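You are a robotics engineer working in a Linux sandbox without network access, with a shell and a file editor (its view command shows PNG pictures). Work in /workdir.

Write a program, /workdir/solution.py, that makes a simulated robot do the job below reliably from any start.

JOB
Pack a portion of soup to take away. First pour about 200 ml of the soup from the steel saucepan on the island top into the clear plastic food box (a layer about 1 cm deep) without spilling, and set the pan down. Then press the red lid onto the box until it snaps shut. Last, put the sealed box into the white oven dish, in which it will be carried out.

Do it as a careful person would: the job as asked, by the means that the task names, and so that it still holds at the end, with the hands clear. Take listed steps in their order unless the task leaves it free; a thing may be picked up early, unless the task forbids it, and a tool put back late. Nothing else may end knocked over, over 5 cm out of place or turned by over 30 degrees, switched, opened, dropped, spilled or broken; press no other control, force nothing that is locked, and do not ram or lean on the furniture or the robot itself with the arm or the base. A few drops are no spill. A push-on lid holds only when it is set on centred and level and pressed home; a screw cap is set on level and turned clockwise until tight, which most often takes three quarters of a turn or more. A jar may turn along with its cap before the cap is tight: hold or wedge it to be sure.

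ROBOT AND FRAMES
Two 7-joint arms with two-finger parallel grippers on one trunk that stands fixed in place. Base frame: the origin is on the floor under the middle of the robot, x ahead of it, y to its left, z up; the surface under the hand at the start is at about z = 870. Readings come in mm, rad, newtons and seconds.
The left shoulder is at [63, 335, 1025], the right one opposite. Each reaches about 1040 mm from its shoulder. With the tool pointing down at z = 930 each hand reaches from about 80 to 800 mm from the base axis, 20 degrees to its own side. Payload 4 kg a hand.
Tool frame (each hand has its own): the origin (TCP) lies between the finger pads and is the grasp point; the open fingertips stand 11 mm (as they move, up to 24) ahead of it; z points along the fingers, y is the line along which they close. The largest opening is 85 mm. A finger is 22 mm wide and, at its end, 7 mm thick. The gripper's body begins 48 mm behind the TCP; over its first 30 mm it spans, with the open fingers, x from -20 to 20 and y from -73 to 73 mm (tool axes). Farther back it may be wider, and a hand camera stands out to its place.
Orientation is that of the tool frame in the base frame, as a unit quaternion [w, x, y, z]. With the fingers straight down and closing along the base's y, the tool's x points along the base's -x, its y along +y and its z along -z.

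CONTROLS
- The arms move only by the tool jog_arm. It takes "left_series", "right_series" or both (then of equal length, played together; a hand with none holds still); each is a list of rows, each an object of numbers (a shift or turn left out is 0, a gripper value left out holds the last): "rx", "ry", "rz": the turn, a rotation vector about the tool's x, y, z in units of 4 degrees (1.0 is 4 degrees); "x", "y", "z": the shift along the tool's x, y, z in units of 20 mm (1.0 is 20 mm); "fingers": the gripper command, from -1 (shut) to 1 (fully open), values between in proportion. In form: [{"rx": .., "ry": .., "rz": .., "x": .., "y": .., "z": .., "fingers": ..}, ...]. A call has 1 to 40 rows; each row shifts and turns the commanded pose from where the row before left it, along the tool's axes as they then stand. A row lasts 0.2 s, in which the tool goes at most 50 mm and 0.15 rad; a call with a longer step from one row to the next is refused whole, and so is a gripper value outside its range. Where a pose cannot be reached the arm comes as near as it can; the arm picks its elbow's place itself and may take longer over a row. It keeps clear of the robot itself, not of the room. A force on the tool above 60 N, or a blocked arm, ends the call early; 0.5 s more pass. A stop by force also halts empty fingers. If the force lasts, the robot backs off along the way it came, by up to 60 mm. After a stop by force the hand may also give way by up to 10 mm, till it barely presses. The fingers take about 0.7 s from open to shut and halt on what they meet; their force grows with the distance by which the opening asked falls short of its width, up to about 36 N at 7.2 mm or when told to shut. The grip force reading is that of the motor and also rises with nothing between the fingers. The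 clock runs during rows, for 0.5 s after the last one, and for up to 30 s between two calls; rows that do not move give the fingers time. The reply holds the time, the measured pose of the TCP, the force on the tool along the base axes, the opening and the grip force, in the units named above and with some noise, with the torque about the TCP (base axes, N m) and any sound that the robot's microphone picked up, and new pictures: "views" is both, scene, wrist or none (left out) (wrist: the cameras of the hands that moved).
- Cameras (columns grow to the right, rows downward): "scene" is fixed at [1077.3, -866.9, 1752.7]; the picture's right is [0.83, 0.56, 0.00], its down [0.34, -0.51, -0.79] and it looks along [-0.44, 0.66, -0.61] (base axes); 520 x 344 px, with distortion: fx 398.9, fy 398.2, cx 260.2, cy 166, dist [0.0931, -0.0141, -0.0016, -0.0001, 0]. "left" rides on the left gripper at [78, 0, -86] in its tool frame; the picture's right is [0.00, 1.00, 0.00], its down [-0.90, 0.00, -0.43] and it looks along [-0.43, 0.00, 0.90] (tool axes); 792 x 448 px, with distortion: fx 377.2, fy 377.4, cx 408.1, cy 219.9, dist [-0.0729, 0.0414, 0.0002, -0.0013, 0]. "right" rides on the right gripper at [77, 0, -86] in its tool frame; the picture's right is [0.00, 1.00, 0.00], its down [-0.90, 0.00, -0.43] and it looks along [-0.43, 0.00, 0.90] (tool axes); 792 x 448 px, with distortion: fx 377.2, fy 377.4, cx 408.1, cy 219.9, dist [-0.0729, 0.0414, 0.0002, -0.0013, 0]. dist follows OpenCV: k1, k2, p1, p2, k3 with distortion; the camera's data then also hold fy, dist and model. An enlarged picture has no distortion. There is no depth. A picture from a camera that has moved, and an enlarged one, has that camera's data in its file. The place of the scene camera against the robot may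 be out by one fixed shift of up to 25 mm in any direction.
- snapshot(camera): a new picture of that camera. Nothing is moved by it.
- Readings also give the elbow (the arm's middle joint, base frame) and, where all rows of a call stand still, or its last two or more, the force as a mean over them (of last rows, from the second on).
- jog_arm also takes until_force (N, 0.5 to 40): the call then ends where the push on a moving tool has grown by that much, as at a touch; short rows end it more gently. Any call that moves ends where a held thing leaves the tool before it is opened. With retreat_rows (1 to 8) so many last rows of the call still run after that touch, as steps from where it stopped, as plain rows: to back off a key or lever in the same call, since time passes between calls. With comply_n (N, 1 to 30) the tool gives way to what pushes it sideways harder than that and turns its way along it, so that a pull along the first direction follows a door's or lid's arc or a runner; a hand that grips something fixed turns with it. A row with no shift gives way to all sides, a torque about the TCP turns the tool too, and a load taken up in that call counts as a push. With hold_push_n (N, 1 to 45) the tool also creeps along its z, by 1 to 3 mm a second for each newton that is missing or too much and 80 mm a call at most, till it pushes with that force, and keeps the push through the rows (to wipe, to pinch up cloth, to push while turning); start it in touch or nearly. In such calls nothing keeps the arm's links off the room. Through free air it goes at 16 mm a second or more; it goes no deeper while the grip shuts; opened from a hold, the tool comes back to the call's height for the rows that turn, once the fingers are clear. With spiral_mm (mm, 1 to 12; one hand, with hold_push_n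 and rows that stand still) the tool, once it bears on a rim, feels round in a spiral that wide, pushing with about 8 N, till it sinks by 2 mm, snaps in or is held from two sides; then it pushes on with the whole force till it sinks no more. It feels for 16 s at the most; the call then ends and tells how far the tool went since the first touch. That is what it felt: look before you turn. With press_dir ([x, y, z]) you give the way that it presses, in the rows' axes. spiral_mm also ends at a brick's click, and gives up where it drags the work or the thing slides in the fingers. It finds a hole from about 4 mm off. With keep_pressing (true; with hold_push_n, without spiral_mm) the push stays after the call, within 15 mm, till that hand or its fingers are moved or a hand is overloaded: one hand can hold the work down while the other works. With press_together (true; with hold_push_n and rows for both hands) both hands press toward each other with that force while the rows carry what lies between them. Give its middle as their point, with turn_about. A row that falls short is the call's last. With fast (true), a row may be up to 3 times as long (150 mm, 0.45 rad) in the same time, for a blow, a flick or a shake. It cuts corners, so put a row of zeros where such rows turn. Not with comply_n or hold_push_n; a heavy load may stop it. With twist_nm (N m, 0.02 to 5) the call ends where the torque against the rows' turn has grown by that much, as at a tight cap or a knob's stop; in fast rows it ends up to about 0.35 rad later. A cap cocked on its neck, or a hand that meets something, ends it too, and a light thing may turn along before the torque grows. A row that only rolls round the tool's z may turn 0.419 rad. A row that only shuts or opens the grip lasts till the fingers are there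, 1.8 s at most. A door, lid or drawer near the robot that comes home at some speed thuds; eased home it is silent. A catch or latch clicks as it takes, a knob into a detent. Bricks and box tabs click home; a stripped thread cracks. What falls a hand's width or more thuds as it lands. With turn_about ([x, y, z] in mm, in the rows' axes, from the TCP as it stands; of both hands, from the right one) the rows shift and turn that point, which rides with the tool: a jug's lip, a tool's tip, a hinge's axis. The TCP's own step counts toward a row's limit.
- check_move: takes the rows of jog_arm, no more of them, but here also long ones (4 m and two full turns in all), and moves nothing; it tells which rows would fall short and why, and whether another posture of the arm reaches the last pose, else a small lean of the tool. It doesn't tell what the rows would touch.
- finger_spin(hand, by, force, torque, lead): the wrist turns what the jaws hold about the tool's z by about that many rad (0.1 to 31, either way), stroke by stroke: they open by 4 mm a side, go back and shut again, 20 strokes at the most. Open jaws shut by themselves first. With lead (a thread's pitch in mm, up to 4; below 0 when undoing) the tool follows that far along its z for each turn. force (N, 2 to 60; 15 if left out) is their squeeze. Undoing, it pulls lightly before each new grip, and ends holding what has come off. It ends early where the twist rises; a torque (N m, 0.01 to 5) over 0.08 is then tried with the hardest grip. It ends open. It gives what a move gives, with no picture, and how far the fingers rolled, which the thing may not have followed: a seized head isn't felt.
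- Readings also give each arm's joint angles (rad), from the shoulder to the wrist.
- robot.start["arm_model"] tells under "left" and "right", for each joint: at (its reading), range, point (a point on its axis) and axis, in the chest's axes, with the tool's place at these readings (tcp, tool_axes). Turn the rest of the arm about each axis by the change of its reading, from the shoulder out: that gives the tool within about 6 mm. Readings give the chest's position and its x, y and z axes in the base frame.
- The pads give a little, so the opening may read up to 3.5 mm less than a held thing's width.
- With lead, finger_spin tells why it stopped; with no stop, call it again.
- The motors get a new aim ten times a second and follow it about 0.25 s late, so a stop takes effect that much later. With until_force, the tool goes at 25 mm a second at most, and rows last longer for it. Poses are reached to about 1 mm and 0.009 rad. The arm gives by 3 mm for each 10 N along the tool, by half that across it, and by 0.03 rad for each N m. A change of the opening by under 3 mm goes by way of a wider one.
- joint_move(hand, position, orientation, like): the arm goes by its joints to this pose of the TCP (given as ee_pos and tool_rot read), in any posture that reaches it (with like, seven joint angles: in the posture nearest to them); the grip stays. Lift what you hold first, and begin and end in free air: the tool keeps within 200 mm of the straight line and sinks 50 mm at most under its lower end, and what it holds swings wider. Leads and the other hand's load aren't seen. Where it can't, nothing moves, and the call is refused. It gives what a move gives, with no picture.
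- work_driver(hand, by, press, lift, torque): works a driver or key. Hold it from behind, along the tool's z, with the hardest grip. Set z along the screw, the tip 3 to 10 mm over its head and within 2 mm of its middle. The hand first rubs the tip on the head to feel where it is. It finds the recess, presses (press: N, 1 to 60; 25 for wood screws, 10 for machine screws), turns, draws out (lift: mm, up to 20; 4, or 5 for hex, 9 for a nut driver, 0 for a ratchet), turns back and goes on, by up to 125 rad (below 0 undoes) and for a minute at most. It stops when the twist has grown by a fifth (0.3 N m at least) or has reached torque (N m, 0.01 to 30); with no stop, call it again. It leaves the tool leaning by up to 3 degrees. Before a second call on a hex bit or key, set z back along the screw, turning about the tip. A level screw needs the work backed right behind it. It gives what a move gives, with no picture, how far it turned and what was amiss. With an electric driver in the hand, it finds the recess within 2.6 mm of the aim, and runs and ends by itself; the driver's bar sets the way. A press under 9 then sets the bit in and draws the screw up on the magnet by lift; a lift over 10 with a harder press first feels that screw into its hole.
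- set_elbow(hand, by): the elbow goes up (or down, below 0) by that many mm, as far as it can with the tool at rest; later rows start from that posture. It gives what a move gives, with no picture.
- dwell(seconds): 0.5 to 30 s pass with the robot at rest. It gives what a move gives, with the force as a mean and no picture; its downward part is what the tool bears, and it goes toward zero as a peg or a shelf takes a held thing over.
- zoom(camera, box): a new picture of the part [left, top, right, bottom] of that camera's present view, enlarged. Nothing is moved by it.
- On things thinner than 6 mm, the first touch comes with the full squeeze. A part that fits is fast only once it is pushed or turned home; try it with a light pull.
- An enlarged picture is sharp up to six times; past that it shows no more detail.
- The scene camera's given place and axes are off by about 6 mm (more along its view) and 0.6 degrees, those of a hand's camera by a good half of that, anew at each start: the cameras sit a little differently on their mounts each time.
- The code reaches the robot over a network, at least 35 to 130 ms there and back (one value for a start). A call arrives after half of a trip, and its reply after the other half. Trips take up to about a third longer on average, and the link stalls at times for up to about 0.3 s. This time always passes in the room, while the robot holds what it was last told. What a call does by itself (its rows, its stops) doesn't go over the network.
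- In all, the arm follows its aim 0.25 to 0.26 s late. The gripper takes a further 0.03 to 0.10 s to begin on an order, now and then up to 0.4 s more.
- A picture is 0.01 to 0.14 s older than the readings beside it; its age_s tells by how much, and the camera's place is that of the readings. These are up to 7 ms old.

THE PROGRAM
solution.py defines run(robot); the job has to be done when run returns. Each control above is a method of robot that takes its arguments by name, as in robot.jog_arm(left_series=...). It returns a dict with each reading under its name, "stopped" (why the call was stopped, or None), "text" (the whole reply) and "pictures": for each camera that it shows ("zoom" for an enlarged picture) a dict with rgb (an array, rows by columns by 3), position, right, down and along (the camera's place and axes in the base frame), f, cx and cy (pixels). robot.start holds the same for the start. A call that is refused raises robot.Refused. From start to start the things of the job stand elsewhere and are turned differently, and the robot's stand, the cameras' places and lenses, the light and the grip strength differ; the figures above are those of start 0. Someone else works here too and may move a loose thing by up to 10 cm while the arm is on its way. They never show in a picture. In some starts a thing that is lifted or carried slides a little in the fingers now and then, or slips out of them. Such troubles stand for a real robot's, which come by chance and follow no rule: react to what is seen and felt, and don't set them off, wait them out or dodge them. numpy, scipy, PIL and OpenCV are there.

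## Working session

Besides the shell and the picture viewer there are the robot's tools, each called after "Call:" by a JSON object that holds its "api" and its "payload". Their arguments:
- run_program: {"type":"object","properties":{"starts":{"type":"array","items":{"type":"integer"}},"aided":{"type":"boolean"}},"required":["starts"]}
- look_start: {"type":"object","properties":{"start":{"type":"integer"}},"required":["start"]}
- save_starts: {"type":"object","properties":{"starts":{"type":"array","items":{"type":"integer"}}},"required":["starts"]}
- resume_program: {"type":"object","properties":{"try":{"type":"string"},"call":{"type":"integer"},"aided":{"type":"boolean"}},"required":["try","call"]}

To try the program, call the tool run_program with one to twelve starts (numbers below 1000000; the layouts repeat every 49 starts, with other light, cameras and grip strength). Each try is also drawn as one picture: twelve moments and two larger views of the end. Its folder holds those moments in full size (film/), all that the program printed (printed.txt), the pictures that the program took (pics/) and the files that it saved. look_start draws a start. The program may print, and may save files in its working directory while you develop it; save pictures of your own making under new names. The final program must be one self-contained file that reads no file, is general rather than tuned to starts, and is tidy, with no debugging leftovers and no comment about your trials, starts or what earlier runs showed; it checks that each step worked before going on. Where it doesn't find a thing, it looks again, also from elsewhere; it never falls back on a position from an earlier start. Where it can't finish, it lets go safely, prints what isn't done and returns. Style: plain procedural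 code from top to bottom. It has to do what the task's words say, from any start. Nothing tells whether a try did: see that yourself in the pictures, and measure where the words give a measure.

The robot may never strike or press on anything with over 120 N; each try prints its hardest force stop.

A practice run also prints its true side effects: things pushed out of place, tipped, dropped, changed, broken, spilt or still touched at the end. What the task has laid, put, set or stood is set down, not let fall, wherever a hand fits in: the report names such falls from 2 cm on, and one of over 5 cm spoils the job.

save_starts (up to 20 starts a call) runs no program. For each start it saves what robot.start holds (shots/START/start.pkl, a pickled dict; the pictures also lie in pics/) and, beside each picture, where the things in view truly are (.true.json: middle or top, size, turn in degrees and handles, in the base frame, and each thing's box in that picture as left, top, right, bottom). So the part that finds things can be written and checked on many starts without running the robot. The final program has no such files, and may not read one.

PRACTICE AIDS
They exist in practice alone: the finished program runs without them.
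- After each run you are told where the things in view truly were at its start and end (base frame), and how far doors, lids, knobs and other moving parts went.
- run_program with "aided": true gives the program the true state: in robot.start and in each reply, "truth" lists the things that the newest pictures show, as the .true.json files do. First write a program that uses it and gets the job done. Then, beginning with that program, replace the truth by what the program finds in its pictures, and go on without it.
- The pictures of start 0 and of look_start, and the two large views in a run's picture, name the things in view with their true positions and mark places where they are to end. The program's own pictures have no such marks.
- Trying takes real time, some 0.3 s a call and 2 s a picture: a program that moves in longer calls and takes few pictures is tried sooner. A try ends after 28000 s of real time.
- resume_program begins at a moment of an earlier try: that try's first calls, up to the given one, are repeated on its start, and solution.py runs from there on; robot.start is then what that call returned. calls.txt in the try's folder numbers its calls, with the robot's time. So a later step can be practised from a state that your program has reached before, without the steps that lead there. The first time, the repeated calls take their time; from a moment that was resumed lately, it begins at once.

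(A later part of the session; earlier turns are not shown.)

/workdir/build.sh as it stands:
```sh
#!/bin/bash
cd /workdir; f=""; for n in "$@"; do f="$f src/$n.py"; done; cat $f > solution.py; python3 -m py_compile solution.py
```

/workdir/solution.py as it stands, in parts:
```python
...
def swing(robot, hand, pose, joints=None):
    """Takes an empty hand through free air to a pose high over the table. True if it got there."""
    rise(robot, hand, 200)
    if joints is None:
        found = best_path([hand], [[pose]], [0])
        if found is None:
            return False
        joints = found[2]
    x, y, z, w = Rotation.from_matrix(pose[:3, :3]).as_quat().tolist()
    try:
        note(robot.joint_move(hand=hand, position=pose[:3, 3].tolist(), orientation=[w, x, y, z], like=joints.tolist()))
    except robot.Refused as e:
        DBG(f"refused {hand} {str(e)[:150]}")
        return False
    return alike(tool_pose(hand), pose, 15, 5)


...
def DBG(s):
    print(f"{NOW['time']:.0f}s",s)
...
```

```bash
cd /workdir; cat src/see.py
```

```text
# ---------------------------------------------------------------- the things

def trace(corners, step=6.0):
    """Evenly spaced points along a line, each with the level normal to its right."""
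    corners = np.array(corners, float)
    run = np.concatenate([[0], np.cumsum(norm(np.diff(corners, axis=0), axis=1))])
    marks = np.arange(1, run[-1] - 1, step)
    points, ahead = (np.column_stack([np.interp(marks + more, run, axis) for axis in corners.T]) for more in (0, 0.5))
    normals = np.cross(ahead - points, UP)
    return np.stack([points, normals / norm(normals, axis=1, keepdims=True)], axis=1)


def ring(length, width, radius, height):
    """The trace of a level rectangle with round corners."""
    angles = np.radians(np.arange(0.5, 361))
    spokes = np.column_stack([np.cos(angles), np.sin(angles)])
    corners = np.sign(spokes) * [length / 2 - radius, width / 2 - radius] + radius * spokes
    return trace(np.column_stack([corners, np.full(len(corners), height)]))


PAN_RADIUS, PAN_HEIGHT = 89.0, 97.0
BOX_SIZE = (177.0, 157.0, 61.0)
LID_SIZE = (185.0, 165.0)
LID_PANEL = 13.2                          # the lid's flat top, inside its ridge
LID_SEAT = 52.0                           # the lid's underside over the box's, once it is on
DISH_FLOOR = 5.0
RIM = {"pan": ring(174, 174, 87, 96), "box": ring(170, 150, 23, 61),
       "lid": ring(*LID_SIZE, 28, 10), "dish": ring(292, 216, 31, 60)}
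EDGES = {"pan": np.vstack([trace([[-185 + 65 * side, 10 * side, 84], [-185 - 65 * side, 10 * side, 84]], 4)
                           for side in (1, -1)]),
         "box": ring(154, 134, 17, 2),
         "lid": np.zeros((0, 2, 3)),
         "dish": np.vstack([trace(np.array([[150, -64, 58], [175, -44, 58], [175, 44, 58], [150, 64, 58]]) * [side, side, 1])
                            for side in (1, -1)])}
SOUP_LINE = ring(166, 166, 83, 85)        # up to here the pan's wall mirrors the red soup
OUTLINE = {name: np.vstack([RIM[name], EDGES[name]])[:, 0] for name in RIM}
LEAST_MATCH = {"pan": 1.1, "box": 1.0, "lid": 1.35, "dish": 0.85}
LEAST_FIT = {"pan": 0.25, "box": 0.15, "lid": 0.45}


# ---------------------------------------------------------------- seeing

def camera_pose(picture):
    pose = shift(*picture["position"])
    pose[:3, :3] = np.column_stack([picture["right"], picture["down"], picture["along"]])
    return pose


def lens_of(picture):
    return np.array([[picture["f"], 0, picture["cx"]], [0, picture.get("fy", picture["f"]), picture["cy"]], [0, 0, 1]])


def straighten(picture):
    """A view: the picture without distortion, and the matrix that projects the base frame into it."""
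    image, lens = np.float32(picture["rgb"]), lens_of(picture)
    if picture.get("dist") is not None:
        maps = cv2.initUndistortRectifyMap(lens, np.array(picture["dist"]), None, lens, image.shape[1::-1], cv2.CV_32FC1)
        image = cv2.remap(image, *maps, cv2.INTER_CUBIC, borderMode=cv2.BORDER_REPLICATE)
    return {"image": image.clip(0, 255), "projection": lens @ inv(camera_pose(picture))[:3],
            "eye": np.array(picture["position"]), "focal": picture["f"]}


def look(robot, camera, thing=None):
    """A new view from a camera, enlarged around the thing if that is far away."""
    first = robot.start["pictures"][camera]
    pose = tool_pose(camera) @ MOUNTS[camera] if camera in HANDS else camera_pose(first)
    if thing is not None and distance(pose, thing) > 400:
        spot = place(inv(pose) @ thing, [0, 0, 30])
        corners = (spot + [[-260, -190, 0], [260, 190, 0]]) @ lens_of(first).T / spot[2]
        box = corners[:, :2].clip(0, first["rgb"].shape[1::-1]).astype(int)
        if (box[1] - box[0]).min() > 40:
            return straighten(robot.zoom(camera=camera, box=box.ravel().tolist())["pictures"]["zoom"])
    return straighten(robot.snapshot(camera=camera)["pictures"][camera])


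def sample(view, image, poses, points):
    """The image's values at the points of a thing, for each of its poses; NaN where they lie outside the image."""
    matrices = view["projection"] @ poses
    projected = points @ matrices[:, :, :3].transpose(0, 2, 1) + matrices[:, None, :, 3]
    depth = np.maximum(projected[..., 2], 1e-3)
    columns, rows = (np.float32(projected[..., k] / depth).clip(-9, 9999) for k in (0, 1))
    return cv2.remap(image, columns, rows, cv2.INTER_LINEAR, borderValue=(np.nan,) * 4)


def layers(view, pose):
    """The logarithms of red, green and blue, and the redness, smoothed over about 1 mm at the pose's distance."""
    image = cv2.GaussianBlur(view["image"], (0, 0), max(0.6, view["focal"] / norm(pose[:3, 3] - view["eye"])))
    red, green = image[..., 0], image[..., 1]
    return np.dstack([np.log(image + 8), (red - green) / (red + green + 10)])


def lid_silhouette(eye):
    """The lid's outline as seen from a point: the foot of the skirt in front, the round shoulder behind."""
    points, normals = RIM["lid"].swapaxes(0, 1)
    out, up = ((eye - points) * normals).sum(1, keepdims=True), (eye - points)[:, 2:]
    across = (up * normals - out * UP) / np.hypot(out, up)
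    points = points * [1, 1, 0] + (out < 0) * (11 * UP + 6 * (across - normals))
    beside_tabs = (across[:, 2] > -0.1) | (np.abs(points[:, 1]) > 35)
    return np.stack([points, across], axis=1)[beside_tabs]


def probe(view, image, poses, lines):
    """The image's values on the lines, outside and inside of them, and ahead and behind along them."""
    normals, tangents = lines[:, 1], np.cross(UP, lines[:, 1])
    points = np.vstack([lines[:, 0] + 2.5 * way for way in (0, normals, -normals, tangents, -tangents)])
    return sample(view, image, poses, points).reshape(len(poses), 5, len(lines), -1).swapaxes(0, 1)


def red_edge(view, image, poses, lines, contrast):
    _, outer, inner, _, _ = probe(view, image, poses, lines)
    return np.tanh((inner - outer)[..., 3] / contrast)


def evidence(view, image, name, poses):
    """For each pose and each point of a thing's lines, how well the image bears it out (at most 1).

    The lid and the soup end where the red ends. Pan, box and dish show a bright rim, and edges that
    aren't those of a black finger.
    """
    if name == "lid":
        return red_edge(view, image, poses, lid_silhouette(place(inv(poses.mean(0)), view["eye"])), 0.25)
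    on, outer, inner, _, _ = probe(view, image, poses, RIM[name])
    ridge = sum(np.tanh((on - side)[..., 1:3].mean(-1) / 0.1) for side in (outer, inner))
    _, outer, inner, ahead, behind = probe(view, image, poses, EDGES[name])
    edge = np.tanh((norm((outer - inner)[..., :3], axis=-1) - norm((ahead - behind)[..., :3], axis=-1)) / 0.25)
    support = np.hstack([ridge, edge * np.clip(2 + 3 * (inner - outer)[..., 0], 0, 1)]) / 2
    return np.hstack([support, red_edge(view, image, poses, SOUP_LINE, 0.14)]) if name == "pan" else support


def fit(view, name, pose, spread, pivot=np.eye(4)):
    """The pose near the given one that the view bears out best, and how well it does.

    spread tells how far it may be off along and about the thing's axes, taken at the pivot.
    """
    image, free = layers(view, pose), np.diag(spread)[np.array(spread) > 0]

    def varied(values):
        changes, steps = np.tile(np.eye(4), (len(values), 1, 1)), values @ free
        changes[:, :3, 3], changes[:, :3, :3] = steps[:, :3], Rotation.from_rotvec(steps[:, 3:], degrees=True).as_matrix()
        return pose @ pivot @ changes @ inv(pivot)

    def cost(values):
        return 0.002 * (values ** 2).sum(0) - np.nan_to_num(evidence(view, image, name, varied(values.T))).mean(1)

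    first = np.random.default_rng(0).normal(size=(600, len(free))).clip(-4, 4)
    best = differential_evolution(cost, [(-4, 4)] * len(free), init=first[np.argsort(cost(first.T))[:60]], seed=0,
                                  maxiter=40, tol=0.002, polish=False, updating="deferred", vectorized=True)
    found = varied(best.x[None])
    support = evidence(view, image, name, found)[0]
    return found[0], np.nansum(support) / max(np.isfinite(support).sum(), 0.5 * len(support))


def well_coloured(view, image, name, pose):
    """Whether it is red inside the rim, as with the pan and the lid, or not, as with the box and the dish."""
    scale = 0.75 if name == "pan" else 0.9
    redness = sample(view, image, pose[None], RIM[name][:, 0] * [scale, scale, 1])[..., 3]
    return ((redness > 0.2).sum() > 0.5 * np.isfinite(redness).sum()) == (name in ("pan", "lid"))


def candidates(view, name, centre, span):
    """Level poses around a pose and at its height, with how well their rims follow the view's edges, the best first."""
    cell, lines = max(3.0, span / 160), RIM[name]
    steps = np.arange(-span, span, cell)
    plane = shift(*centre[:3, 3])
    image = layers(view, plane)
    top = sample(view, image, np.array([plane @ shift(y=y) for y in steps]), np.outer(steps, [1, 0, 0]) + lines[0, 0] * UP)
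    top, noise = (top[..., 3:], 0.03) if name == "lid" else (top[..., :3], 0.02)
    slope = np.nan_to_num(np.gradient(top, axis=1) + 1j * np.gradient(top, axis=0))
    real, imaginary, power = (cv2.GaussianBlur(np.float32(part.sum(2)), (0, 0), 1.2)
                              for part in ((slope ** 2).real, (slope ** 2).imag, np.abs(slope) ** 2))
    reach = int(norm(lines[:, 0, :2], axis=1).max() / cell) + 2
    yaws, scores = [0] if name == "pan" else range(0, 180, 5), []
    for yaw in yaws:
        points, normals = ((lines[:, k, 0] + 1j * lines[:, k, 1]) * np.exp(1j * np.radians(yaw)) for k in (0, 1))
        kernel = np.zeros((2 * reach + 1,) * 2, complex)
        np.add.at(kernel, tuple(np.rint(part / cell + reach).astype(int) for part in (points.imag, points.real)), normals ** 2)
        scores.append(sum(cv2.filter2D(part / (power + noise ** 2), -1, np.float32(weights), borderType=cv2.BORDER_CONSTANT)
                          for part, weights in ((real, kernel.real), (imaginary, kernel.imag))) / len(lines))
    best, turned = np.max(scores, axis=0), np.argmax(scores, axis=0)
    peaks = sorted(np.argwhere((best == cv2.dilate(best, np.ones((5, 5)))) & (best > 0.3)), key=lambda at: -best[tuple(at)])
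    found = [(plane @ shift(steps[c], steps[r]) @ turn(z=yaws[turned[r, c]]), best[r, c]) for r, c in peaks[:40]]
    return [(pose, score) for pose, score in found if well_coloured(view, image, name, pose)]


def heights_of(name):
    return (6.0, LID_SEAT + 2) if name == "lid" else (0.0,)


def glimpse(view, name, centre, span):
    """A few places, well apart, where the view may show a thing."""
    places = []
    for pose, _ in candidates(view, name, standing(*centre, 0, heights_of(name)[0]), span):
        if pose[0, 3] > 0 and all(distance(pose, other) > 120 for other in places):
            places.append(pose)
    return places[:5]


def with_handle(view, pan):
    """The pan turned so that its handle lies where the view shows it."""
    poses = fit(view, "pan", pan, [4, 4, 0, 0, 0, 0])[0] @ np.array([turn(z=yaw) for yaw in np.arange(0, 360, 1.5)])
    return poses[np.nansum(evidence(view, layers(view, pan), "pan", poses), axis=1).argmax()]


def pick_out(view, name, near):
    """The pose of a thing that a view from above shows somewhere around a place, or None."""
    best, top = None, LEAST_MATCH[name]
    for height in heights_of(name):
        for pose, score in candidates(view, name, standing(*near[:2, 3], 0, height), 330)[:3]:
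            pose = with_handle(view, pose) if name == "pan" else pose
            pose, quality = fit(view, name, pose, [4, 4, 8, 3, 3, 3] if name == "lid" else [4, 4, 0, 0, 0, 3])
            DBG(f"    cand {name} s {score:.2f} q {quality:.2f} {pose[:3, 3]}")
            if score + quality > top:
                best, top = pose, score + quality
    return best


def measure(robot, camera, name, guess):
    """The pose of a thing that is expected at the guess but may have been moved, or None if it isn't seen."""
    view, starts = look(robot, camera, guess), [guess]
    for pose, _ in candidates(view, name, guess, 250)[:2]:
        twist = 0 if name == "pan" else wrap(yaw_of(pose) - yaw_of(guess), 180)
        if 10 < distance(pose, guess) < 130:
            starts.append(shift(*(pose - guess)[:3, 3]) @ guess @ turn(z=twist))
    spread = [5, 5, 3, 1.5, 1.5, 3] if name == "lid" else [5, 5, 0, 0, 0, 3]
    pose, quality = max((fit(view, name, start, spread) for start in starts), key=lambda found: found[1])
    DBG(f"    measured {name} q {quality:.2f}")
    return pose if quality > LEAST_FIT[name] else None


def in_hand(robot, camera, hand, name, hold, spread, pivot=np.eye(4)):
    """How a thing lies in a hand, by a new view of it; as before where that doesn't show it."""
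    guess = tool_pose(hand) @ hold
    pose, quality = fit(look(robot, camera, guess), name, guess, spread, pivot)
    DBG(f"    held {name} q {quality:.2f}")
    return inv(tool_pose(hand)) @ pose if quality > LEAST_FIT[name] else hold
```

```bash
cd /workdir; head -c 29000 src/job.py
```

```text
# ---------------------------------------------------------------- looking about

def by_nearness(pose):
    return sorted(HANDS, key=lambda hand: norm(shoulder(hand) - pose[:3, 3]))


def hand_points(poses):
    """Points along the hand, from the fingers to the wrist, at each of the tool poses."""
    return np.vstack([place(pose, [[0, 0, z] for z in (0, -100, -200, -300)]) for pose in poses])


def take_view(robot, hand, thing, azimuths, stations, busy=()):
    """Aims a hand's camera at a thing, keeping away from the tool poses that the other hand will be busy in.

    Azimuths and stations (elevation and distance) are listed from best to worst.
    """
    poses, costs = [], []
    for i, azimuth in enumerate(azimuths):
        for j, (elevation, reach) in enumerate(stations):
            for roll in (-90, 90):
                camera = standing(*thing[:2, 3], azimuth, 50) @ turn(y=90 - elevation) @ shift(z=reach)
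                pose = camera @ turn(x=180) @ turn(z=roll) @ turn(x=-6) @ inv(MOUNTS[hand])
                gap = cdist(hand_points([pose]), hand_points(busy)).min() if len(busy) else np.inf
                poses.append([pose])
                costs.append(0.04 * i + 0.15 * j + max(0, 260 - gap) / 50)
    scores, postures = rate_paths(hand, poses)
    set_fingers(robot, hand, 85)
    for k in np.argsort(np.array(costs) - scores)[:20]:
        if scores[k] > 0 and swing(robot, hand, poses[k][0], postures[k]):
            DBG(f"  view {hand} az {azimuths[k // (2 * len(stations))] - azimuths[0]:.0f} station {stations[k // 2 % len(stations)]} cost {costs[k]:.2f}")
            return True
    return False


def view_from_above(robot, thing, reach=400):
    """A view down on the thing from the hand that can best get there, or None."""
    for hand in by_nearness(thing):
        park(robot, OTHER[hand])
        azimuths = bearing(shoulder(hand) - thing[:3, 3]) + np.array([0, 30, -30, 60, -60, 90, -90])
        if take_view(robot, hand, thing, azimuths, [(80, reach), (65, reach), (50, reach)]):
            return look(robot, hand)
    return None


def watch(robot, hand, thing, azimuth, busy):
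    """Sets a hand to look at a thing from the side while the other hand works on it. True if it got there."""
    azimuths = azimuth + np.array([0, 25, -25, 50, -50, 75, -75, 100, -100, 125, -125])
    return take_view(robot, hand, thing, azimuths, [(45, 460), (55, 460), (40, 620), (30, 750)], busy)


def likely_places(robot, name):
    """Where the thing was last seen, then what the scene camera shows, then what the hands see from high up."""
    if name in SEEN:
        yield SEEN[name]
    for hand in HANDS:
        park(robot, hand)
    yield from glimpse(look(robot, "scene"), name, (550, 100), 900)
    for angle, radius in ((0, 550), (-45, 600), (45, 550), (0, 850), (35, 900), (-35, 900), (70, 800), (-70, 700)):
        spot = turn(z=angle) @ standing(radius, 0, 0)
        view = view_from_above(robot, spot, 580)
        if view is not None:
            yield from glimpse(view, name, spot[:2, 3], 500)[:2]


def find(robot, name):
    """The pose of a thing, measured from close above."""
    for guess in likely_places(robot, name):
        for _ in range(3):
            view = view_from_above(robot, guess)
            seen = None if view is None else pick_out(view, name, guess)
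            if seen is None:
                break
            if norm((seen - guess)[:2, 3]) < 70:
                SEEN[name] = seen
                FOOTING.append(seen[:2, 3])
                return seen
            guess = seen
    raise RuntimeError(f"the {name} was not found")


def hover(robot, hand, pose, joints, width):
    """Takes a hand to the first pose of its work, with the other one out of the way. True if it got there."""
    park(robot, OTHER[hand])
    set_fingers(robot, hand, width)
    return travel(robot, hand, pose, joints)


def close_in(robot, hand, name, pose, grasp, heights):
    """Brings the hand down over its grasp on a thing, looking at each height. None if the thing has gone."""
    for height in heights:
        if not move(robot, hand, [shift(z=height) @ pose @ grasp]):
            return None
        seen = measure(robot, hand, name, pose)
        if seen is None or not alike(seen, pose, 25, 12):
            return None
        pose = seen
    return pose


def pinch(robot, hand, grasp):
    """Lowers the fingers to a grasp and shuts them. False if they came down on something too early."""
    if move(robot, hand, [shift(z=30) @ grasp], step=20):
        touch_down(robot, hand, 40, 1.5)
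        DBG(f"pinch at {tool_pose(hand)[2, 3] - grasp[2, 3]:.1f}")
        if tool_pose(hand)[2, 3] < grasp[2, 3] + 10:
            return set_fingers(robot, hand, 0) < 32
    return False


def slide(robot, name, pose, goal, grasps):
    """Pinches a thing from above and slides it over the table to the goal."""
    paths = [[shift(z=130) @ pose @ grasp] + [way @ grasp for way in [pose, *glide(pose, goal, 6)]] for grasp in grasps]
    found = best_path(HANDS, paths, np.zeros(len(paths)))
    if found is None:
        raise RuntimeError(f"the {name} cannot be moved to where it is needed")
    hand, grasp = found[0], grasps[found[1]]
    DBG(f"slide {name} {hand} grasp {found[1]}")
    if not hover(robot, hand, paths[found[1]][0], found[2], 40):
        return
    seen = close_in(robot, hand, name, pose, grasp, (130,))
    if seen is not None and pinch(robot, hand, seen @ grasp):
        held = inv(seen) @ tool_pose(hand)
        route = glide(seen, seen @ inv(pose) @ goal, 24)
        move(robot, hand, [way @ held for way in route], step=8, angle=4)
        DBG(f"slid w {opening(hand)} F {NOW[hand + '_contact_force']} {NOW['stopped']}")
        SEEN[name] = tool_pose(hand) @ inv(held)
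    set_fingers(robot, hand, 40)
    rise(robot, hand, 200)


def gap_to(name, points):
    """How far each point is from the outline of a thing."""
    return cdist(points, place(SEEN[name], OUTLINE[name])).min(1)


def can_slide(pose, goal, others):
    """Whether the box stays clear of the other things, and between places where things have stood on the table."""
    swept = np.vstack([place(way, OUTLINE["lid"]) for way in glide(pose, goal, 8)[2:]])
    swept[:, 2] = TABLE + 55
    hull = cv2.convexHull(np.float32(FOOTING))
    return (cv2.pointPolygonTest(hull, goal[:2, 3].tolist(), True) > -20
            and all(gap_to(name, swept).min() > (45 if name != "dish" else 12) for name in others))


def nearby(pose, lengths):
    return [shift(*turn(z=angle)[:3, 0] * length) @ pose for length in lengths for angle in range(0, 360, 30)]


# ---------------------------------------------------------------- pouring

PORTION = 2.06                            # the weight of 200 ml of soup
ENOUGH = 0.9 * PORTION
CARRY_TILT, POUR_TILT = 18.0, 33.0
TURN_CLEARANCE, CARRY_CLEARANCE, POUR_CLEARANCE = 30.0, 100.0, 85.0


def pan_grasp():
    """The fingers curl round the handle and their tips prop the wall; the back of the hand bears on the handle's tail."""
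    return shift(-104, 0, 54) @ turn(y=-32) @ turn(z=180) @ DOWN


def tipped(stand, tilt, clearance):
    """The pan tipped forward from where it stands, about its front edge, with that edge so high over the table."""
    return stand @ shift(PAN_RADIUS, 0, clearance) @ turn(y=tilt) @ shift(-PAN_RADIUS)


def how_tipped(pan):
    """The stand, tilt and clearance that give this pose of the pan."""
    x, y, z = place(pan, [PAN_RADIUS, 0, 0])
    return standing(x, y, yaw_of(pan)) @ shift(-PAN_RADIUS), -np.degrees(np.arcsin(pan[2, 0])), z - TABLE


def over_box(box, heading, tilt):
    """The lip is past the box's middle, so that drips from the pan's wall fall into the box too."""
    stand = standing(*box[:2, 3], heading) @ shift(25 - PAN_RADIUS - PAN_HEIGHT * np.sin(np.radians(tilt)))
    return tipped(stand, tilt, np.interp(tilt, [CARRY_TILT, POUR_TILT], [CARRY_CLEARANCE, POUR_CLEARANCE]))


def way_to_box(pan, swivel, box, heading, steps):
    """The two legs of the pan's way: it swivels low over its place, then it rises and goes over the box."""
    turning = [tipped(pan @ turn(z=angle), CARRY_TILT, TURN_CLEARANCE) for angle in np.linspace(0, swivel, steps)]
    start = tipped(pan @ turn(z=swivel), CARRY_TILT, CARRY_CLEARANCE)
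    return turning, [start, *glide(start, over_box(box, heading, CARRY_TILT), steps)]


def pour_path(pan, swivel, box, heading):
    """The tool's poses from over the pan to its steepest tilt over the box."""
    turning, carrying = way_to_box(pan, swivel, box, heading, 4)
    poses = [pan @ shift(-12, 0, 145), pan, *turning[1:], *carrying, over_box(box, heading, 35), over_box(box, heading, 50)]
    return [pose @ pan_grasp() for pose in poses]


def plan_pour(pan, box, twists):
    """The hand, how far the pan must first be turned on the table, its swivel, the heading and the first posture."""
    options, paths, costs = [], [], []
    for twist in twists:
        for swerve in np.arange(-140, 141, 20):
            for swivel in (swerve, swerve / 2, 0) if len(twists) == 1 else (swerve / 2,):
                heading = yaw_of(pan) + twist + swerve
                options.append((twist, swivel, heading))
                paths.append(pour_path(pan @ turn(z=twist), swivel, box, heading))
                sideways = abs(wrap(heading - bearing(box[:3, 3] - pan[:3, 3])))
                costs.append((abs(twist) + abs(swivel) / 2 + abs(swerve - swivel) + sideways) / 500)
    for hand in by_nearness(pan):
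        found = best_path([hand], paths, costs, 0.08 if len(twists) == 1 else 0.15)
        if found is not None:
            return hand, *options[found[1]], found[2]
    return None


def arrange_for_pouring(robot, pan, box):
    """Turns the pan's handle toward the arm, or where that isn't enough, draws the box nearer."""
    twists = np.arange(-160, 161, 20)
    plan = plan_pour(pan, box, twists)
    if plan is not None:
        DBG(f"twist pan by {plan[1]}")
        grasps = [turn(z=angle) @ shift(PAN_RADIUS - 2, 0, PAN_HEIGHT + 8) @ turn(z=side) @ DOWN
                  for angle in range(-120, 121, 30) for side in (-90, 90)]
        return slide(robot, "pan", pan, pan @ turn(z=plan[1]), grasps)
    find(robot, "lid"), find(robot, "dish")
    grasps = [turn(z=side) @ shift(0, BOX_SIZE[side % 180 == 0] / 2 - 4, BOX_SIZE[2] + 8) @ turn(z=flip) @ DOWN
              for side in (0, 90, 180, 270) for flip in (0, 180)]
    arm = shift(*shoulder(by_nearness(pan)[0]))
    for goal in nearby(box, (70, 120, 170, 220)):
        if distance(goal, arm) < distance(box, arm) - 50 and can_slide(box, goal, ("pan", "lid", "dish")):
            if plan_pour(pan, goal, twists) is not None:
                DBG(f"draw box {(goal-box)[:2,3]}")
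                return slide(robot, "box", box, goal, grasps)
    raise RuntimeError("the pan cannot be brought to the box")


def grip_pan(robot, hand, pan):
    """Comes down on the handle, edges up to the wall and shuts the fingers. Returns how the pan lies in the hand, or None."""
    grasp = pan @ shift(-12) @ pan_grasp()
    move(robot, hand, [shift(z=14) @ grasp], step=20)
    if not touch_down(robot, hand, 28, 2) or tool_pose(hand)[2, 3] > grasp[2, 3] + 6:
        return None
    DBG(f"pan touched at {tool_pose(hand)[2, 3] - grasp[2, 3]:.1f}")
    set_fingers(robot, hand, 36)
    move(robot, hand, [shift(*pan[:3, :3] @ [20, 0, 1]) @ tool_pose(hand)], step=2, rest=2)
    if not 12 < set_fingers(robot, hand, 0) < 30:
        return None
    NOW["curled force"] = NOW[hand + "_finger_force"]
    return inv(pan_grasp())


def held_well(hold):
    return hold is not None and norm(rotation_between(hold, inv(pan_grasp()))) < 6


def carry_pan(robot, hand, hold, poses, step=15.0):
    """Carries the pan through the poses. Returns how it then lies in the hand, or None if it has left.

    The grip force rises when the handle slides from the curled fingers down between their pads.
    """
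    move(robot, hand, [pose @ inv(hold) for pose in poses], step=step, angle=3, rest=2)
    DBG(f"  pan w {opening(hand)} g {NOW[hand + '_finger_force']} of {NOW['curled force']} F {NOW[hand + '_contact_force']} {NOW['stopped']}")
    if opening(hand) < 8:
        return None
    if NOW[hand + "_finger_force"] < NOW["curled force"] + 1.8:
        return hold
    return in_hand(robot, hand, hand, "pan", hold, [4, 2, 1, 0, 7, 0.5], shift(-205, 0, 88))


def clear_of_box(pan, stand=None):
    """The pan righted and raised only as far as it needs to keep its soup and clear the box: a level pan pulls hardest."""
    beneath, tilt, clearance = how_tipped(pan)
    return tipped(beneath if stand is None else stand, min(tilt, POUR_TILT - 3), max(clearance, POUR_CLEARANCE))


def set_pan_down(robot, hand, hold, home):
    """Brings the pan back to its place, stands it on its front edge and only then lets the handle down."""
    pan = tool_pose(hand) @ hold
    if distance(how_tipped(pan)[0], home) > 70:
        way = [clear_of_box(pan), *glide(clear_of_box(pan), clear_of_box(pan, home), 8)]
        hold = carry_pan(robot, hand, hold, way, step=15 if held_well(hold) else 8)
    if hold is not None:
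        SEEN["pan"], tilt, _ = how_tipped(tool_pose(hand) @ hold)
        move(robot, hand, [tipped(SEEN["pan"], angle, 0) @ inv(hold) for angle in np.linspace(tilt, 4, 5)], step=8, angle=2)
        weight = load(robot, hand, 1)
        if weight > 2:
            touch_down(robot, hand, 50, weight - 0.5)
        DBG(f"pan low, load {weight:.1f}; down {tool_pose(hand)[2, 3]:.1f} {NOW[hand + '_contact_force']}")


def leave_pan(robot, hand):
    """Opens the fingers and draws them back from under the rim before the hand goes up."""
    set_fingers(robot, hand, 60)
    back = turn(z=bearing(tool_pose(hand)[:3, 0]))[:3, :3] @ [-14, 0, 4]
    move(robot, hand, [shift(*back) @ tool_pose(hand)], step=6, rest=0)
    rise(robot, hand, 220)


def dose(robot, hand, hold, box, heading, poured):
    """Tips the pan over the box till the portion's weight has left it. Returns the hold and the weight poured."""
    full, tilt = load(robot, hand, 7) + poured, POUR_TILT
    for _ in range(3):
        while poured < PORTION - 0.1 and tilt < 60:
            tilt += np.clip(1.3 * (PORTION - poured - 0.15), 0.4, 2)
            move(robot, hand, [over_box(box, heading, tilt) @ inv(hold)], step=10, angle=2, rest=6)
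            poured = full + NOW.get(hand + "_mean force", NOW[hand + "_contact_force"])[2]
            DBG(f"   tilt {tilt:.1f} poured {poured:.2f} w {opening(hand)} g {NOW[hand + '_finger_force']}")
        hold = carry_pan(robot, hand, hold, glide(tool_pose(hand) @ hold, over_box(box, heading, CARRY_TILT), 6))
        if hold is not None and not held_well(hold):
            hold = carry_pan(robot, hand, hold, [clear_of_box(tool_pose(hand) @ hold)], step=4)
        if hold is None:
            raise RuntimeError("the pan slipped out of the hand")
        poured, tilt = full - load(robot, hand, 5), tilt - 1
        if poured > ENOUGH or not held_well(hold):
            break
    return hold, poured


def box_moved(robot, mark):
    """Whether the scene camera shows the box away from where it showed it before."""
    seen = None if mark is None else pick_out(look(robot, "scene", mark), "box", mark)
    DBG(f"scene box {None if seen is None else (inv(mark) @ seen)[:2, 3]}")
    return seen is not None and 20 < distance(seen, mark) < 130


def pour_soup(robot):
    poured, doubted = 0.0, None
    for _ in range(8):
        pan, box = find(robot, "pan"), find(robot, "box")
        plan = plan_pour(pan, box, [0])
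        if plan is None:
            arrange_for_pouring(robot, pan, box)
            continue
        hand, _, swivel, heading, joints = plan
        DBG(f"plan {hand} heading {heading:.0f} pan yaw {yaw_of(pan):.0f} swivel {swivel} {joints.round(2)}")
        false_alarm = doubted is not None and distance(box, doubted) < 12
        mark = None if false_alarm else pick_out(look(robot, "scene", box), "box", box)
        DBG(f"scene mark {None if mark is None else (inv(box) @ mark)[:2, 3]}")
        if not hover(robot, hand, pour_path(pan, swivel, box, heading)[0], joints, 60):
            continue
        pan = close_in(robot, hand, "pan", pan, shift(-12) @ pan_grasp(), (145, 70))
        if pan is None:
            continue
        hold = grip_pan(robot, hand, pan)
        if hold is not None:
            hold = carry_pan(robot, hand, hold, [tipped(pan, CARRY_TILT, height) for height in (0, TURN_CLEARANCE)], step=7)
        for leg in way_to_box(pan, swivel, box, heading, 8):
            if held_well(hold) and doubted is not box:
                hold = carry_pan(robot, hand, hold, leg)
                doubted = box if box_moved(robot, mark) else doubted
        if held_well(hold) and doubted is not box and alike(tool_pose(hand) @ hold, over_box(box, heading, CARRY_TILT), 25, 8):
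            DBG(PANERR(robot, hand, hold))
            hold, poured = dose(robot, hand, hold, box, heading, poured)
            DBG(f"dosed {poured:.2f} " + PANERR(robot, hand, hold))
        if hold is not None:
            set_pan_down(robot, hand, hold, pan @ turn(z=swivel))
        leave_pan(robot, hand)
        if poured > ENOUGH:
            return
    raise RuntimeError("the portion could not be poured")


# ---------------------------------------------------------------- the lid

STANDBY = shift(0, 50, 120)               # where the lid waits, from its seat, so that the box can be seen


def ridge_grasp(side, flip, lean=0.0):
    """A pinch on the middle of the ridge of one of the lid's long sides. The hand leans along the ridge."""
    cos, sin = np.cos(np.radians(lean)), np.sin(np.radians(lean))
    return (turn(z=side) @ shift(0, LID_SIZE[1] / 2 - 6.3, LID_PANEL) @ turn(z=flip)
            @ shift(22 * sin - 9 * np.sign(lean) * cos, 0, 22 * cos + 9 * abs(sin) + 1.5) @ turn(y=lean) @ DOWN)


def ridge_grasps():
    return [ridge_grasp(side, flip) for side in (0, 180) for flip in (0, 180)]


def hooked(seat, out, tilt, up=1.0):
    """The lid over its seat with one corner low, on the side away from the hand, and drawn out past the box."""
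    corner = shift(82, -72, 8)
    return seat @ shift(out, -out, up) @ corner @ turn(tilt, tilt) @ inv(corner)


def plan_lid(lid, box):
    """The hand, the lid and the box with their y toward the pinch, the grasp and the first posture."""
    options, paths, costs = [], [], []
    for start in (lid, lid @ turn(z=180)):
        for end in (box, box @ turn(z=180)):
            for flip in (0, 180):
                for lean in (0, 20, -20):
                    seat, grasp = end @ shift(z=LID_SEAT), ridge_grasp(0, flip, lean)
                    route = [shift(z=150) @ start, start, *glide(shift(z=100) @ start, seat @ STANDBY, 4), seat]
                    options.append((start, end, grasp))
                    paths.append([pose @ grasp for pose in route])
                    costs.append(abs(lean) / 40 + abs(wrap(yaw_of(seat) - yaw_of(start))) / 900)
    in_the_way = [[max(0, place(inv(end), shoulder(OTHER[hand]))[1]) / 1000 for _, end, _ in options] for hand in HANDS]
    found = best_path(HANDS, paths, np.add(costs, in_the_way))
    if found is None:
        raise RuntimeError("the lid cannot be brought to the box")
    return found[0], *options[found[1]], found[2]


def seat_lid(robot, hand, hold, box):
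    """Hooks a corner of the held lid over the box's rim and lays it flat. Returns its pose if it then lies home.

    The other hand's camera measures both the box and the lid, so that its own errors cancel.
    """
    for attempt, out in enumerate((7, 10, 4, 12)):
        start, seat = tool_pose(hand) @ hold, box @ shift(z=LID_SEAT)
        above = standing(*start[:2, 3], yaw_of(start), LID_SEAT + 50)
        move(robot, hand, [pose @ inv(hold) for pose in [above, *glide(above, seat @ STANDBY, 6)]], step=20, angle=5)
        busy = [tool_pose(hand), seat @ inv(hold)]
        if opening(hand) < 8 or not (attempt or watch(robot, OTHER[hand], box, yaw_of(box) - 90, busy)):
            return None
        box = measure(robot, OTHER[hand], "box", box)
        if box is None:
            return None
        SEEN["box"], seat = box, box @ shift(z=LID_SEAT)
        move(robot, hand, [hooked(seat, out, 4.5, up) @ inv(hold) for up in (60, 22)], step=15, rest=3)
        if opening(hand) < 8:
            return None
        hold = in_hand(robot, OTHER[hand], hand, "lid", hold, [5, 5, 0.3, 1.5, 2, 2], shift(0, 76, LID_PANEL))
        route = [hooked(seat, out, 4.5, up) for up in (15, 1)] + [hooked(seat, -7 - k, 4.5 - 0.75 * k) for k in range(7)]
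        move(robot, hand, [pose @ inv(hold) for pose in route], step=3)
        touch_down(robot, hand, 8, 2.5)
        lid = tool_pose(hand) @ hold
        height = place(lid, [0, 76, 0])[2] - TABLE
        DBG(f"lid height {height:.1f} tcp {tool_pose(hand)[2, 3]:.1f}")
        if opening(hand) > 8 and abs(height - LID_SEAT) < 3.5:
            return standing(*lid[:2, 3], yaw_of(lid), LID_SEAT)
    return None


def press_lid(robot, lid):
    """Presses the middle of the lid with shut fingers till it snaps home."""
    middle = place(lid, [0, 0, LID_PANEL])
    leans = [(lean, toward, spin) for lean in (0, 20, 40, 55) for toward in (-30, 0, 30) for spin in (0, 90, 180, 270)]
    poses = [shift(*middle) @ turn(z=bearing(middle) + toward) @ turn(y=-lean) @ shift(z=24) @ turn(z=spin) @ DOWN
             for lean, toward, spin in leans]
    found = best_path(HANDS, [[shift(z=130) @ pose, pose] for pose in poses], [lean / 50 for lean, _, _ in leans])
    if found is None:
        raise RuntimeError("the lid is out of reach")
    hand, pose = found[0], poses[found[1]]
    if hover(robot, hand, shift(z=130) @ pose, found[2], 0) and move(robot, hand, [shift(z=25) @ pose]):
        if touch_down(robot, hand, 38, 2):
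            DBG(f"press from {tool_pose(hand)[2, 3]:.1f}")
            for _ in range(8):
                move(robot, hand, [shift(z=-2.9) @ tool_pose(hand)])
                if NOW[hand + "_contact_force"][2] > (12 if NOW["sealed"] else 35):
                    break
            DBG(f"pressed to {tool_pose(hand)[2, 3]:.1f} F {NOW[hand + '_contact_force']}")
    rise(robot, hand, 200)


def put_lid_on(robot, lid, box):
    """Takes the lid by its ridge and seats it on the box. Returns its pose there, or None."""
    hand, lid, box, grasp, joints = plan_lid(lid, box)
    DBG(f"lid plan {hand} {joints.round(2)}")
    if not hover(robot, hand, shift(z=150) @ lid @ grasp, joints, 34):
        return None
    lid = close_in(robot, hand, "lid", lid, grasp, (150, 70))
    seated = None
    if lid is not None and pinch(robot, hand, lid @ grasp) and 9 < opening(hand) < 15:
        seated = seat_lid(robot, hand, inv(grasp), box)
        if seated is None and opening(hand) > 8:
            move(robot, hand, [shift(z=100) @ lid @ grasp, shift(z=10) @ lid @ grasp], step=20, angle=5)
            touch_down(robot, hand, 20, 1.5)
        move(robot, hand, [shift(z=1.5) @ tool_pose(hand)])
    set_fingers(robot, hand, 34)
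    rise(robot, hand, 200)
    return seated


def seal_box(robot):
    for _ in range(6):
        lid = find(robot, "lid")
        on_box = lid[2, 3] > TABLE + 35
        if on_box and lid[2, 2] > 0.99:
            press_lid(robot, lid)
        if not NOW["sealed"]:
            seated = put_lid_on(robot, lid, SEEN["box"] if on_box else find(robot, "box"))
            if seated is not None:
                SEEN["lid"] = seated
                press_lid(robot, seated)
        if NOW["sealed"]:
            return
    raise RuntimeError("the lid did not snap shut")


# ---------------------------------------------------------------- into the dish

BOX_CARRY = 112.0                         # the carried box's height over the table


def level(lid):
    """The lid of the sealed box as it lies when the box stands on the table."""
    return standing(*lid[:2, 3], yaw_of(lid), LID_SEAT)


def box_in_hand(robot, hand, hold):
    return in_hand(robot, hand, hand, "lid", hold, [3, 1, 1.5, 4, 2, 1], shift(0, 76, 10))


def edge_grasp(flip):
    """The hand comes in almost level and clamps the lid's edge between its ridge and the foot of its skirt."""
    return shift(0, LID_SIZE[1] / 2 - 12, 17) @ turn(x=-63) @ DOWN @ shift(0, 10.15, -13.9) @ turn(z=flip)


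def sloped(lid):
    """The sealed box tipped away from the hand, about the far edge of its foot."""
    edge = shift(0, -68, -LID_SEAT)
    return lid @ edge @ turn(x=6) @ inv(edge)


def way_to_dish(lid, goal, steps):
    start, end = (standing(*pose[:2, 3], yaw_of(pose), LID_SEAT + BOX_CARRY) for pose in (lid, goal))
    return [start, *glide(start, end, steps)]


def room_to_clamp(lid):
    """Whether the hand can come in at the lid's +y edge without touching the pan or the dish."""
    balls = np.array([[0, 0, -50, 75], [70, 0, -90, 55], [-70, 0, -90, 55], [0, 0, -130, 70], [0, 0, -220, 65]])
    centres = place(lid @ shift(y=20) @ edge_grasp(0), balls[:, :3])
    return all((gap_to(name, centres) > balls[:, 3]).all() for name in ("pan", "dish"))


def plan_packing(starts, dish, least):
    """The hand, the lid's pose to start from and its pose in the dish, the grasp and the first posture, or None."""
    spots = [turn(z=side) @ shift(along, -2) for side in (0, 180) for along in (0, -30, 30)]
    spots += [turn(z=side) @ shift(0, back) for side in (90, 270) for back in (-30, 0, 25)]
    options, paths, costs = [], [], []
    for start in filter(room_to_clamp, [lid @ turn(z=side) for lid in starts for side in (0, 180)]):
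        for number, spot in enumerate(spots):
            goal = dish @ shift(z=DISH_FLOOR + LID_SEAT) @ spot
            route = [start @ shift(0, 30, 140), start @ shift(y=30), start, *way_to_dish(start, goal, 4), sloped(goal)]
            for flip in (0, 180):
                options.append((start, goal, edge_grasp(flip)))
                paths.append([pose @ edge_grasp(flip) for pose in route])
                costs.append(abs(wrap(yaw_of(start) - yaw_of(SEEN["lid"]), 180)) / 400 + 0.15 * (number >= 6)
                             + 0.05 * (number % 3) + abs(wrap(yaw_of(goal) - yaw_of(start))) / 900)
    found = best_path(HANDS, paths, costs, least) if paths else None
    return None if found is None else (found[0], *options[found[1]], found[2])


def arrange_for_packing(robot, lid, dish):
    """Turns and slides the sealed box till a hand can get at one of its long edges."""
    for spot in [lid, *nearby(lid, (60, 120))]:
        starts = [spot @ turn(z=twist) for twist in range(-75, 91, 15)]
        plan = plan_packing([start for start in starts if can_slide(lid, start, ("pan", "dish"))], dish, 0.2)
        if plan is not None:
            twist = wrap(yaw_of(plan[1]) - yaw_of(lid), 180)
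            DBG(f"arrange box {(spot-lid)[:2,3]} twist {twist:.0f}")
            return slide(robot, "lid", lid, spot @ turn(z=twist), ridge_grasps())
    raise RuntimeError("no hand can take the box to the dish")


def lift_box(robot, hand, lid, grasp):
    """Clamps the lid's edge and lifts. Returns how the lid lies in the hand if the box hangs well from it."""
    if not move(robot, hand, [lid @ shift(0, 30, 25) @ grasp, lid @ shift(y=30) @ grasp], step=20, until_force=8.0):
        return None
    move(robot, hand, [lid @ shift(y=-8) @ grasp], step=5, rest=2)
    width = set_fingers(robot, hand, 0)
    DBG(f"clamped {width}")
    if not 15 < width < 28:
        return None
    move(robot, hand, [shift(z=30) @ tool_pose(hand)], step=4)
    weight = load(robot, hand, 2)
    hold = box_in_hand(robot, hand, inv(grasp))
    DBG(f"box weight {weight:.2f} w {opening(hand)} {NOW[hand + '_torque']} sag {rotation_between(inv(grasp), hold)}")
    if weight > 3.0 and alike(hold, inv(grasp), 30, 15):
        return hold
    move(robot, hand, [lid @ shift(y=-8) @ grasp], step=6)
    return None


def lower_box(robot, hand, hold, goal):
    """Lowers the box till its far edge stands. False if it comes to rest on something higher."""
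    move(robot, hand, [shift(z=75) @ sloped(goal) @ inv(hold)], step=10, angle=2)
    touch_down(robot, hand, 90, 1.5)
    height = (tool_pose(hand) @ hold - sloped(goal))[2, 3]
    DBG(f"box touched at {height:.1f} {NOW['stopped']}")
    return height < 22


def release_box(robot, hand):
    """Lets the near edge down on the lower finger, then draws that out level, so as not to pry at the lid."""
    set_fingers(robot, hand, opening(hand) + 7)
    if touch_down(robot, hand, 13, 3):
        DBG("hand on rim")
        move(robot, hand, [shift(z=2.5) @ tool_pose(hand)])
    back = -tool_pose(hand)[:3, 2] * [1, 1, 0]
    move(robot, hand, [shift(*26 * back / norm(back)) @ tool_pose(hand)], step=2)
    DBG(f"released F {NOW[hand + '_contact_force']} {NOW['stopped']}")
    rise(robot, hand, 200)


def carry_box(robot, hand, hold, lid, goal):
    """Takes the held box into the dish, or back to where it stood if 
```

```bash
cd /workdir; tail -c +29001 src/job.py; cat src/aid.py
```

```text
it doesn't go in."""
    for end in (goal, lid):
        route = way_to_dish(tool_pose(hand) @ hold, end, 8)
        arrived = move(robot, hand, [pose @ inv(hold) for pose in route], step=15, angle=3)
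        if opening(hand) < 12:
            return rise(robot, hand, 200)
        hold = box_in_hand(robot, hand, hold)
        DBG(f"carried {arrived} {NOW['stopped']} w {opening(hand)}")
        SEEN["lid"] = end
        if (arrived or end is lid) and lower_box(robot, hand, hold, end):
            break
    release_box(robot, hand)


def pack_box(robot):
    for _ in range(10):
        if not NOW["sealed"]:
            seal_box(robot)
        lid, dish = find(robot, "lid"), find(robot, "dish")
        inside = inv(dish) @ lid
        if abs(inside[0, 3]) < 110 and abs(inside[1, 3]) < 75:
            DBG(f"in dish {inside[:3, 3]} {rotation_between(dish, lid)}")
            if inside[2, 3] < DISH_FLOOR + LID_SEAT + 12:
                return
            middle = dish @ shift(z=DISH_FLOOR + LID_SEAT) @ turn(z=90 * round(yaw_of(inside) / 90))
            slide(robot, "lid", lid, middle, ridge_grasps())
            continue
        plan = plan_packing([level(lid)], dish, 0.1)
        if plan is None:
            arrange_for_packing(robot, level(lid), dish)
            continue
        hand, start, goal, grasp, joints = plan
        DBG(f"pack plan {hand} goal {(inv(dish) @ goal)[:2, 3]} {yaw_of(inv(dish) @ goal):.0f} {joints.round(2)}")
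        if not hover(robot, hand, start @ shift(0, 30, 140) @ grasp, joints, 45):
            continue
        start = close_in(robot, hand, "lid", start, shift(y=30) @ grasp, (140, 60))
        if start is None:
            continue
        hold = lift_box(robot, hand, level(start), grasp)
        if hold is None:
            release_box(robot, hand)
        else:
            carry_box(robot, hand, hold, level(start), goal)
    raise RuntimeError("the box could not be put into the dish")


def run(robot):
    note(robot.start)
    for hand in HANDS:
        MOUNTS[hand] = inv(tool_pose(hand)) @ camera_pose(robot.start["pictures"][hand])
    steps = [(pour_soup, "pouring the soup"), (seal_box, "sealing the box"), (pack_box, "putting the box into the dish")]
    for number, (step, _) in enumerate(steps):
        try:
            step(robot)
        except (RuntimeError, robot.Refused) as trouble:
            print(f"Not done: {', '.join(name for _, name in steps[number:])} ({trouble}).")
            break
    for hand in HANDS:
        let_go(robot, hand)
        park(robot, hand)

import pickle, time
LOG=[]
np.set_printoptions(precision=1, suppress=True, linewidth=200)
def DBG(s):
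    print(f"{NOW['time']:.0f}s",s)
TN={'pan':'saucepan','box':'food box','lid':'lid','dish':'oven dish'}
TRUTH={}; TAG=['',None]; FRESH=[]
def true_pose(name,near=None):
    t=TRUTH[TN[name]]; c=np.array(t['centre'])
    if name=='pan':
        v=np.array(t['handles'][0])-c; u=v[:2]/norm(v[:2]); yaw=bearing(-u)
        if t['tilt']<1: yaw=t['yaw']+180; tilt=0
        else: tilt=np.degrees(np.arctan2(v[2],norm(v[:2])))-18.2
        return shift(*c)@turn(z=yaw)@turn(y=tilt)@shift(83,0,-48.5)
    yaw=t['yaw']+180
    if near is not None: yaw=yaw_of(near)+wrap(yaw-yaw_of(near),180)
    if name=='lid':
        tilt=turn(y=-3.7 if abs(wrap(yaw-t['yaw']))>90 else 3.7) if c[2]<890 and t['tilt']>2 else np.eye(4)
        return shift(*c)@turn(z=yaw)@tilt@shift(z=-8.5)
    return standing(c[0],c[1],yaw)
class Spy:
    def __init__(s,r): s.r=r; s.start=r.start; s.Refused=r.Refused
    def __getattr__(s,k):
        f=getattr(s.r,k)
        if k not in('snapshot','zoom'): return f
        def g(**a):
            r=f(**a); FRESH[:]=[t['name'] for t in r.get('truth') or []]
            for t in r.get('truth') or []: TRUTH[t['name']]=t
            LOG.append(1)
            if a['camera']=='scene' and k=='zoom': TAG[:]='scene box',SEEN.get('box')
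            pickle.dump(dict(tag=TAG[0],camera=a['camera'],pic=r['pictures']['zoom' if k=='zoom' else a['camera']],truth=dict(TRUTH),seen=list(FRESH),guess=TAG[1],now={k:v for k,v in NOW.items() if k not in('pictures','truth','text')}),open(f'log{len(LOG):03d}.pkl','wb'))
            return r
        return g
def ERR(name,p):
    if p is None: return f'#{len(LOG)} NONE'
    if TN[name] not in TRUTH: return f'#{len(LOG)} {p[:3,3]}'
    t=true_pose(name,p); return f"#{len(LOG)} err {(inv(t)@p)[:3,3]} rot {rotation_between(t,p)}"+('' if TN[name] in FRESH else ' (stale)')
def PANERR(robot,hand,hold):
    TAG[:]='check pan',hold; robot.snapshot(camera=hand)
    return ERR('pan',tool_pose(hand)@hold)+(f" clearance {how_tipped(true_pose('pan'))[2]:.0f}" if TRUTH else '')
def _wrap():
    global find,measure,in_hand,note,run,pick_out
    f0,m0,i0,n0,r0,p0=find,measure,in_hand,note,run,pick_out
    def find(robot,name):
        TAG[:]='pick '+name,None; p=f0(robot,name); DBG(f"found {name} {p[:3,3]} {yaw_of(p):.0f} "+ERR(name,p)); return p
    def measure(robot,camera,name,guess):
        TAG[:]='measure '+name,guess; p=m0(robot,camera,name,guess); DBG(f"  measure {name} "+ERR(name,p)); return p
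    def in_hand(robot,camera,hand,name,hold,*a):
        TAG[:]=('hold ' if camera==hand else 'held ')+name,hold if camera==hand else tool_pose(hand)@hold; h=i0(robot,camera,hand,name,hold,*a)
        DBG(f"   hold {name} change {(inv(hold)@h)[:3,3]} {rotation_between(hold,h)} "+ERR(name,tool_pose(hand)@h)); return h
    def note(reply):
        n0(reply)
        if reply.get('heard'): DBG(f"HEARD {reply['heard']}")
        if NOW['time']>800: raise SystemError('time guard')
        return reply
    def run(robot):
        t0=time.process_time(); r0(Spy(robot)); print('cpu',time.process_time()-t0)
_wrap()
```

```bash
cd /workdir; cat > strip.py <<'E'
import re,ast,sys
src=''.join(open(f'src/{n}.py').read() for n in ('core','see','job'))
out=''.join(l for l in src.splitlines(True) if not l.strip().startswith('DBG('))
out=out.replace('except robot.Refused as e:','except robot.Refused:')
ast.parse(out)
open(sys.argv[1] if len(sys.argv)>1 else 'solution.py','w').write(out)
# unused names
t=ast.parse(out)
loads={n.id for n in ast.walk(t) if isinstance(n,ast.Name) and isinstance(n.ctx,ast.Load)}
for n in t.body:
    if isinstance(n,ast.FunctionDef):
        if n.name not in loads and n.name!='run': print('unused fn',n.name)
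        st={x.id for x in ast.walk(n) if isinstance(x,ast.Name) and isinstance(x.ctx,ast.Store)}|{a.arg for a in n.args.args}
        ld={x.id for x in ast.walk(n) if isinstance(x,ast.Name) and isinstance(x.ctx,ast.Load)}
        for u in st-ld-{'_'}: print('unused',n.name,u)
    if isinstance(n,ast.Assign):
        for x in ast.walk(n):
            if isinstance(x,ast.Name) and isinstance(x.ctx,ast.Store) and x.id not in loads: print('unused const',x.id)
print(len(out.splitlines()),'lines, longest',max(map(len,out.splitlines())))
E
python3 strip.py /tmp/clean.py; ./build.sh core see job aid
```

```text
1124 lines, longest 127
```

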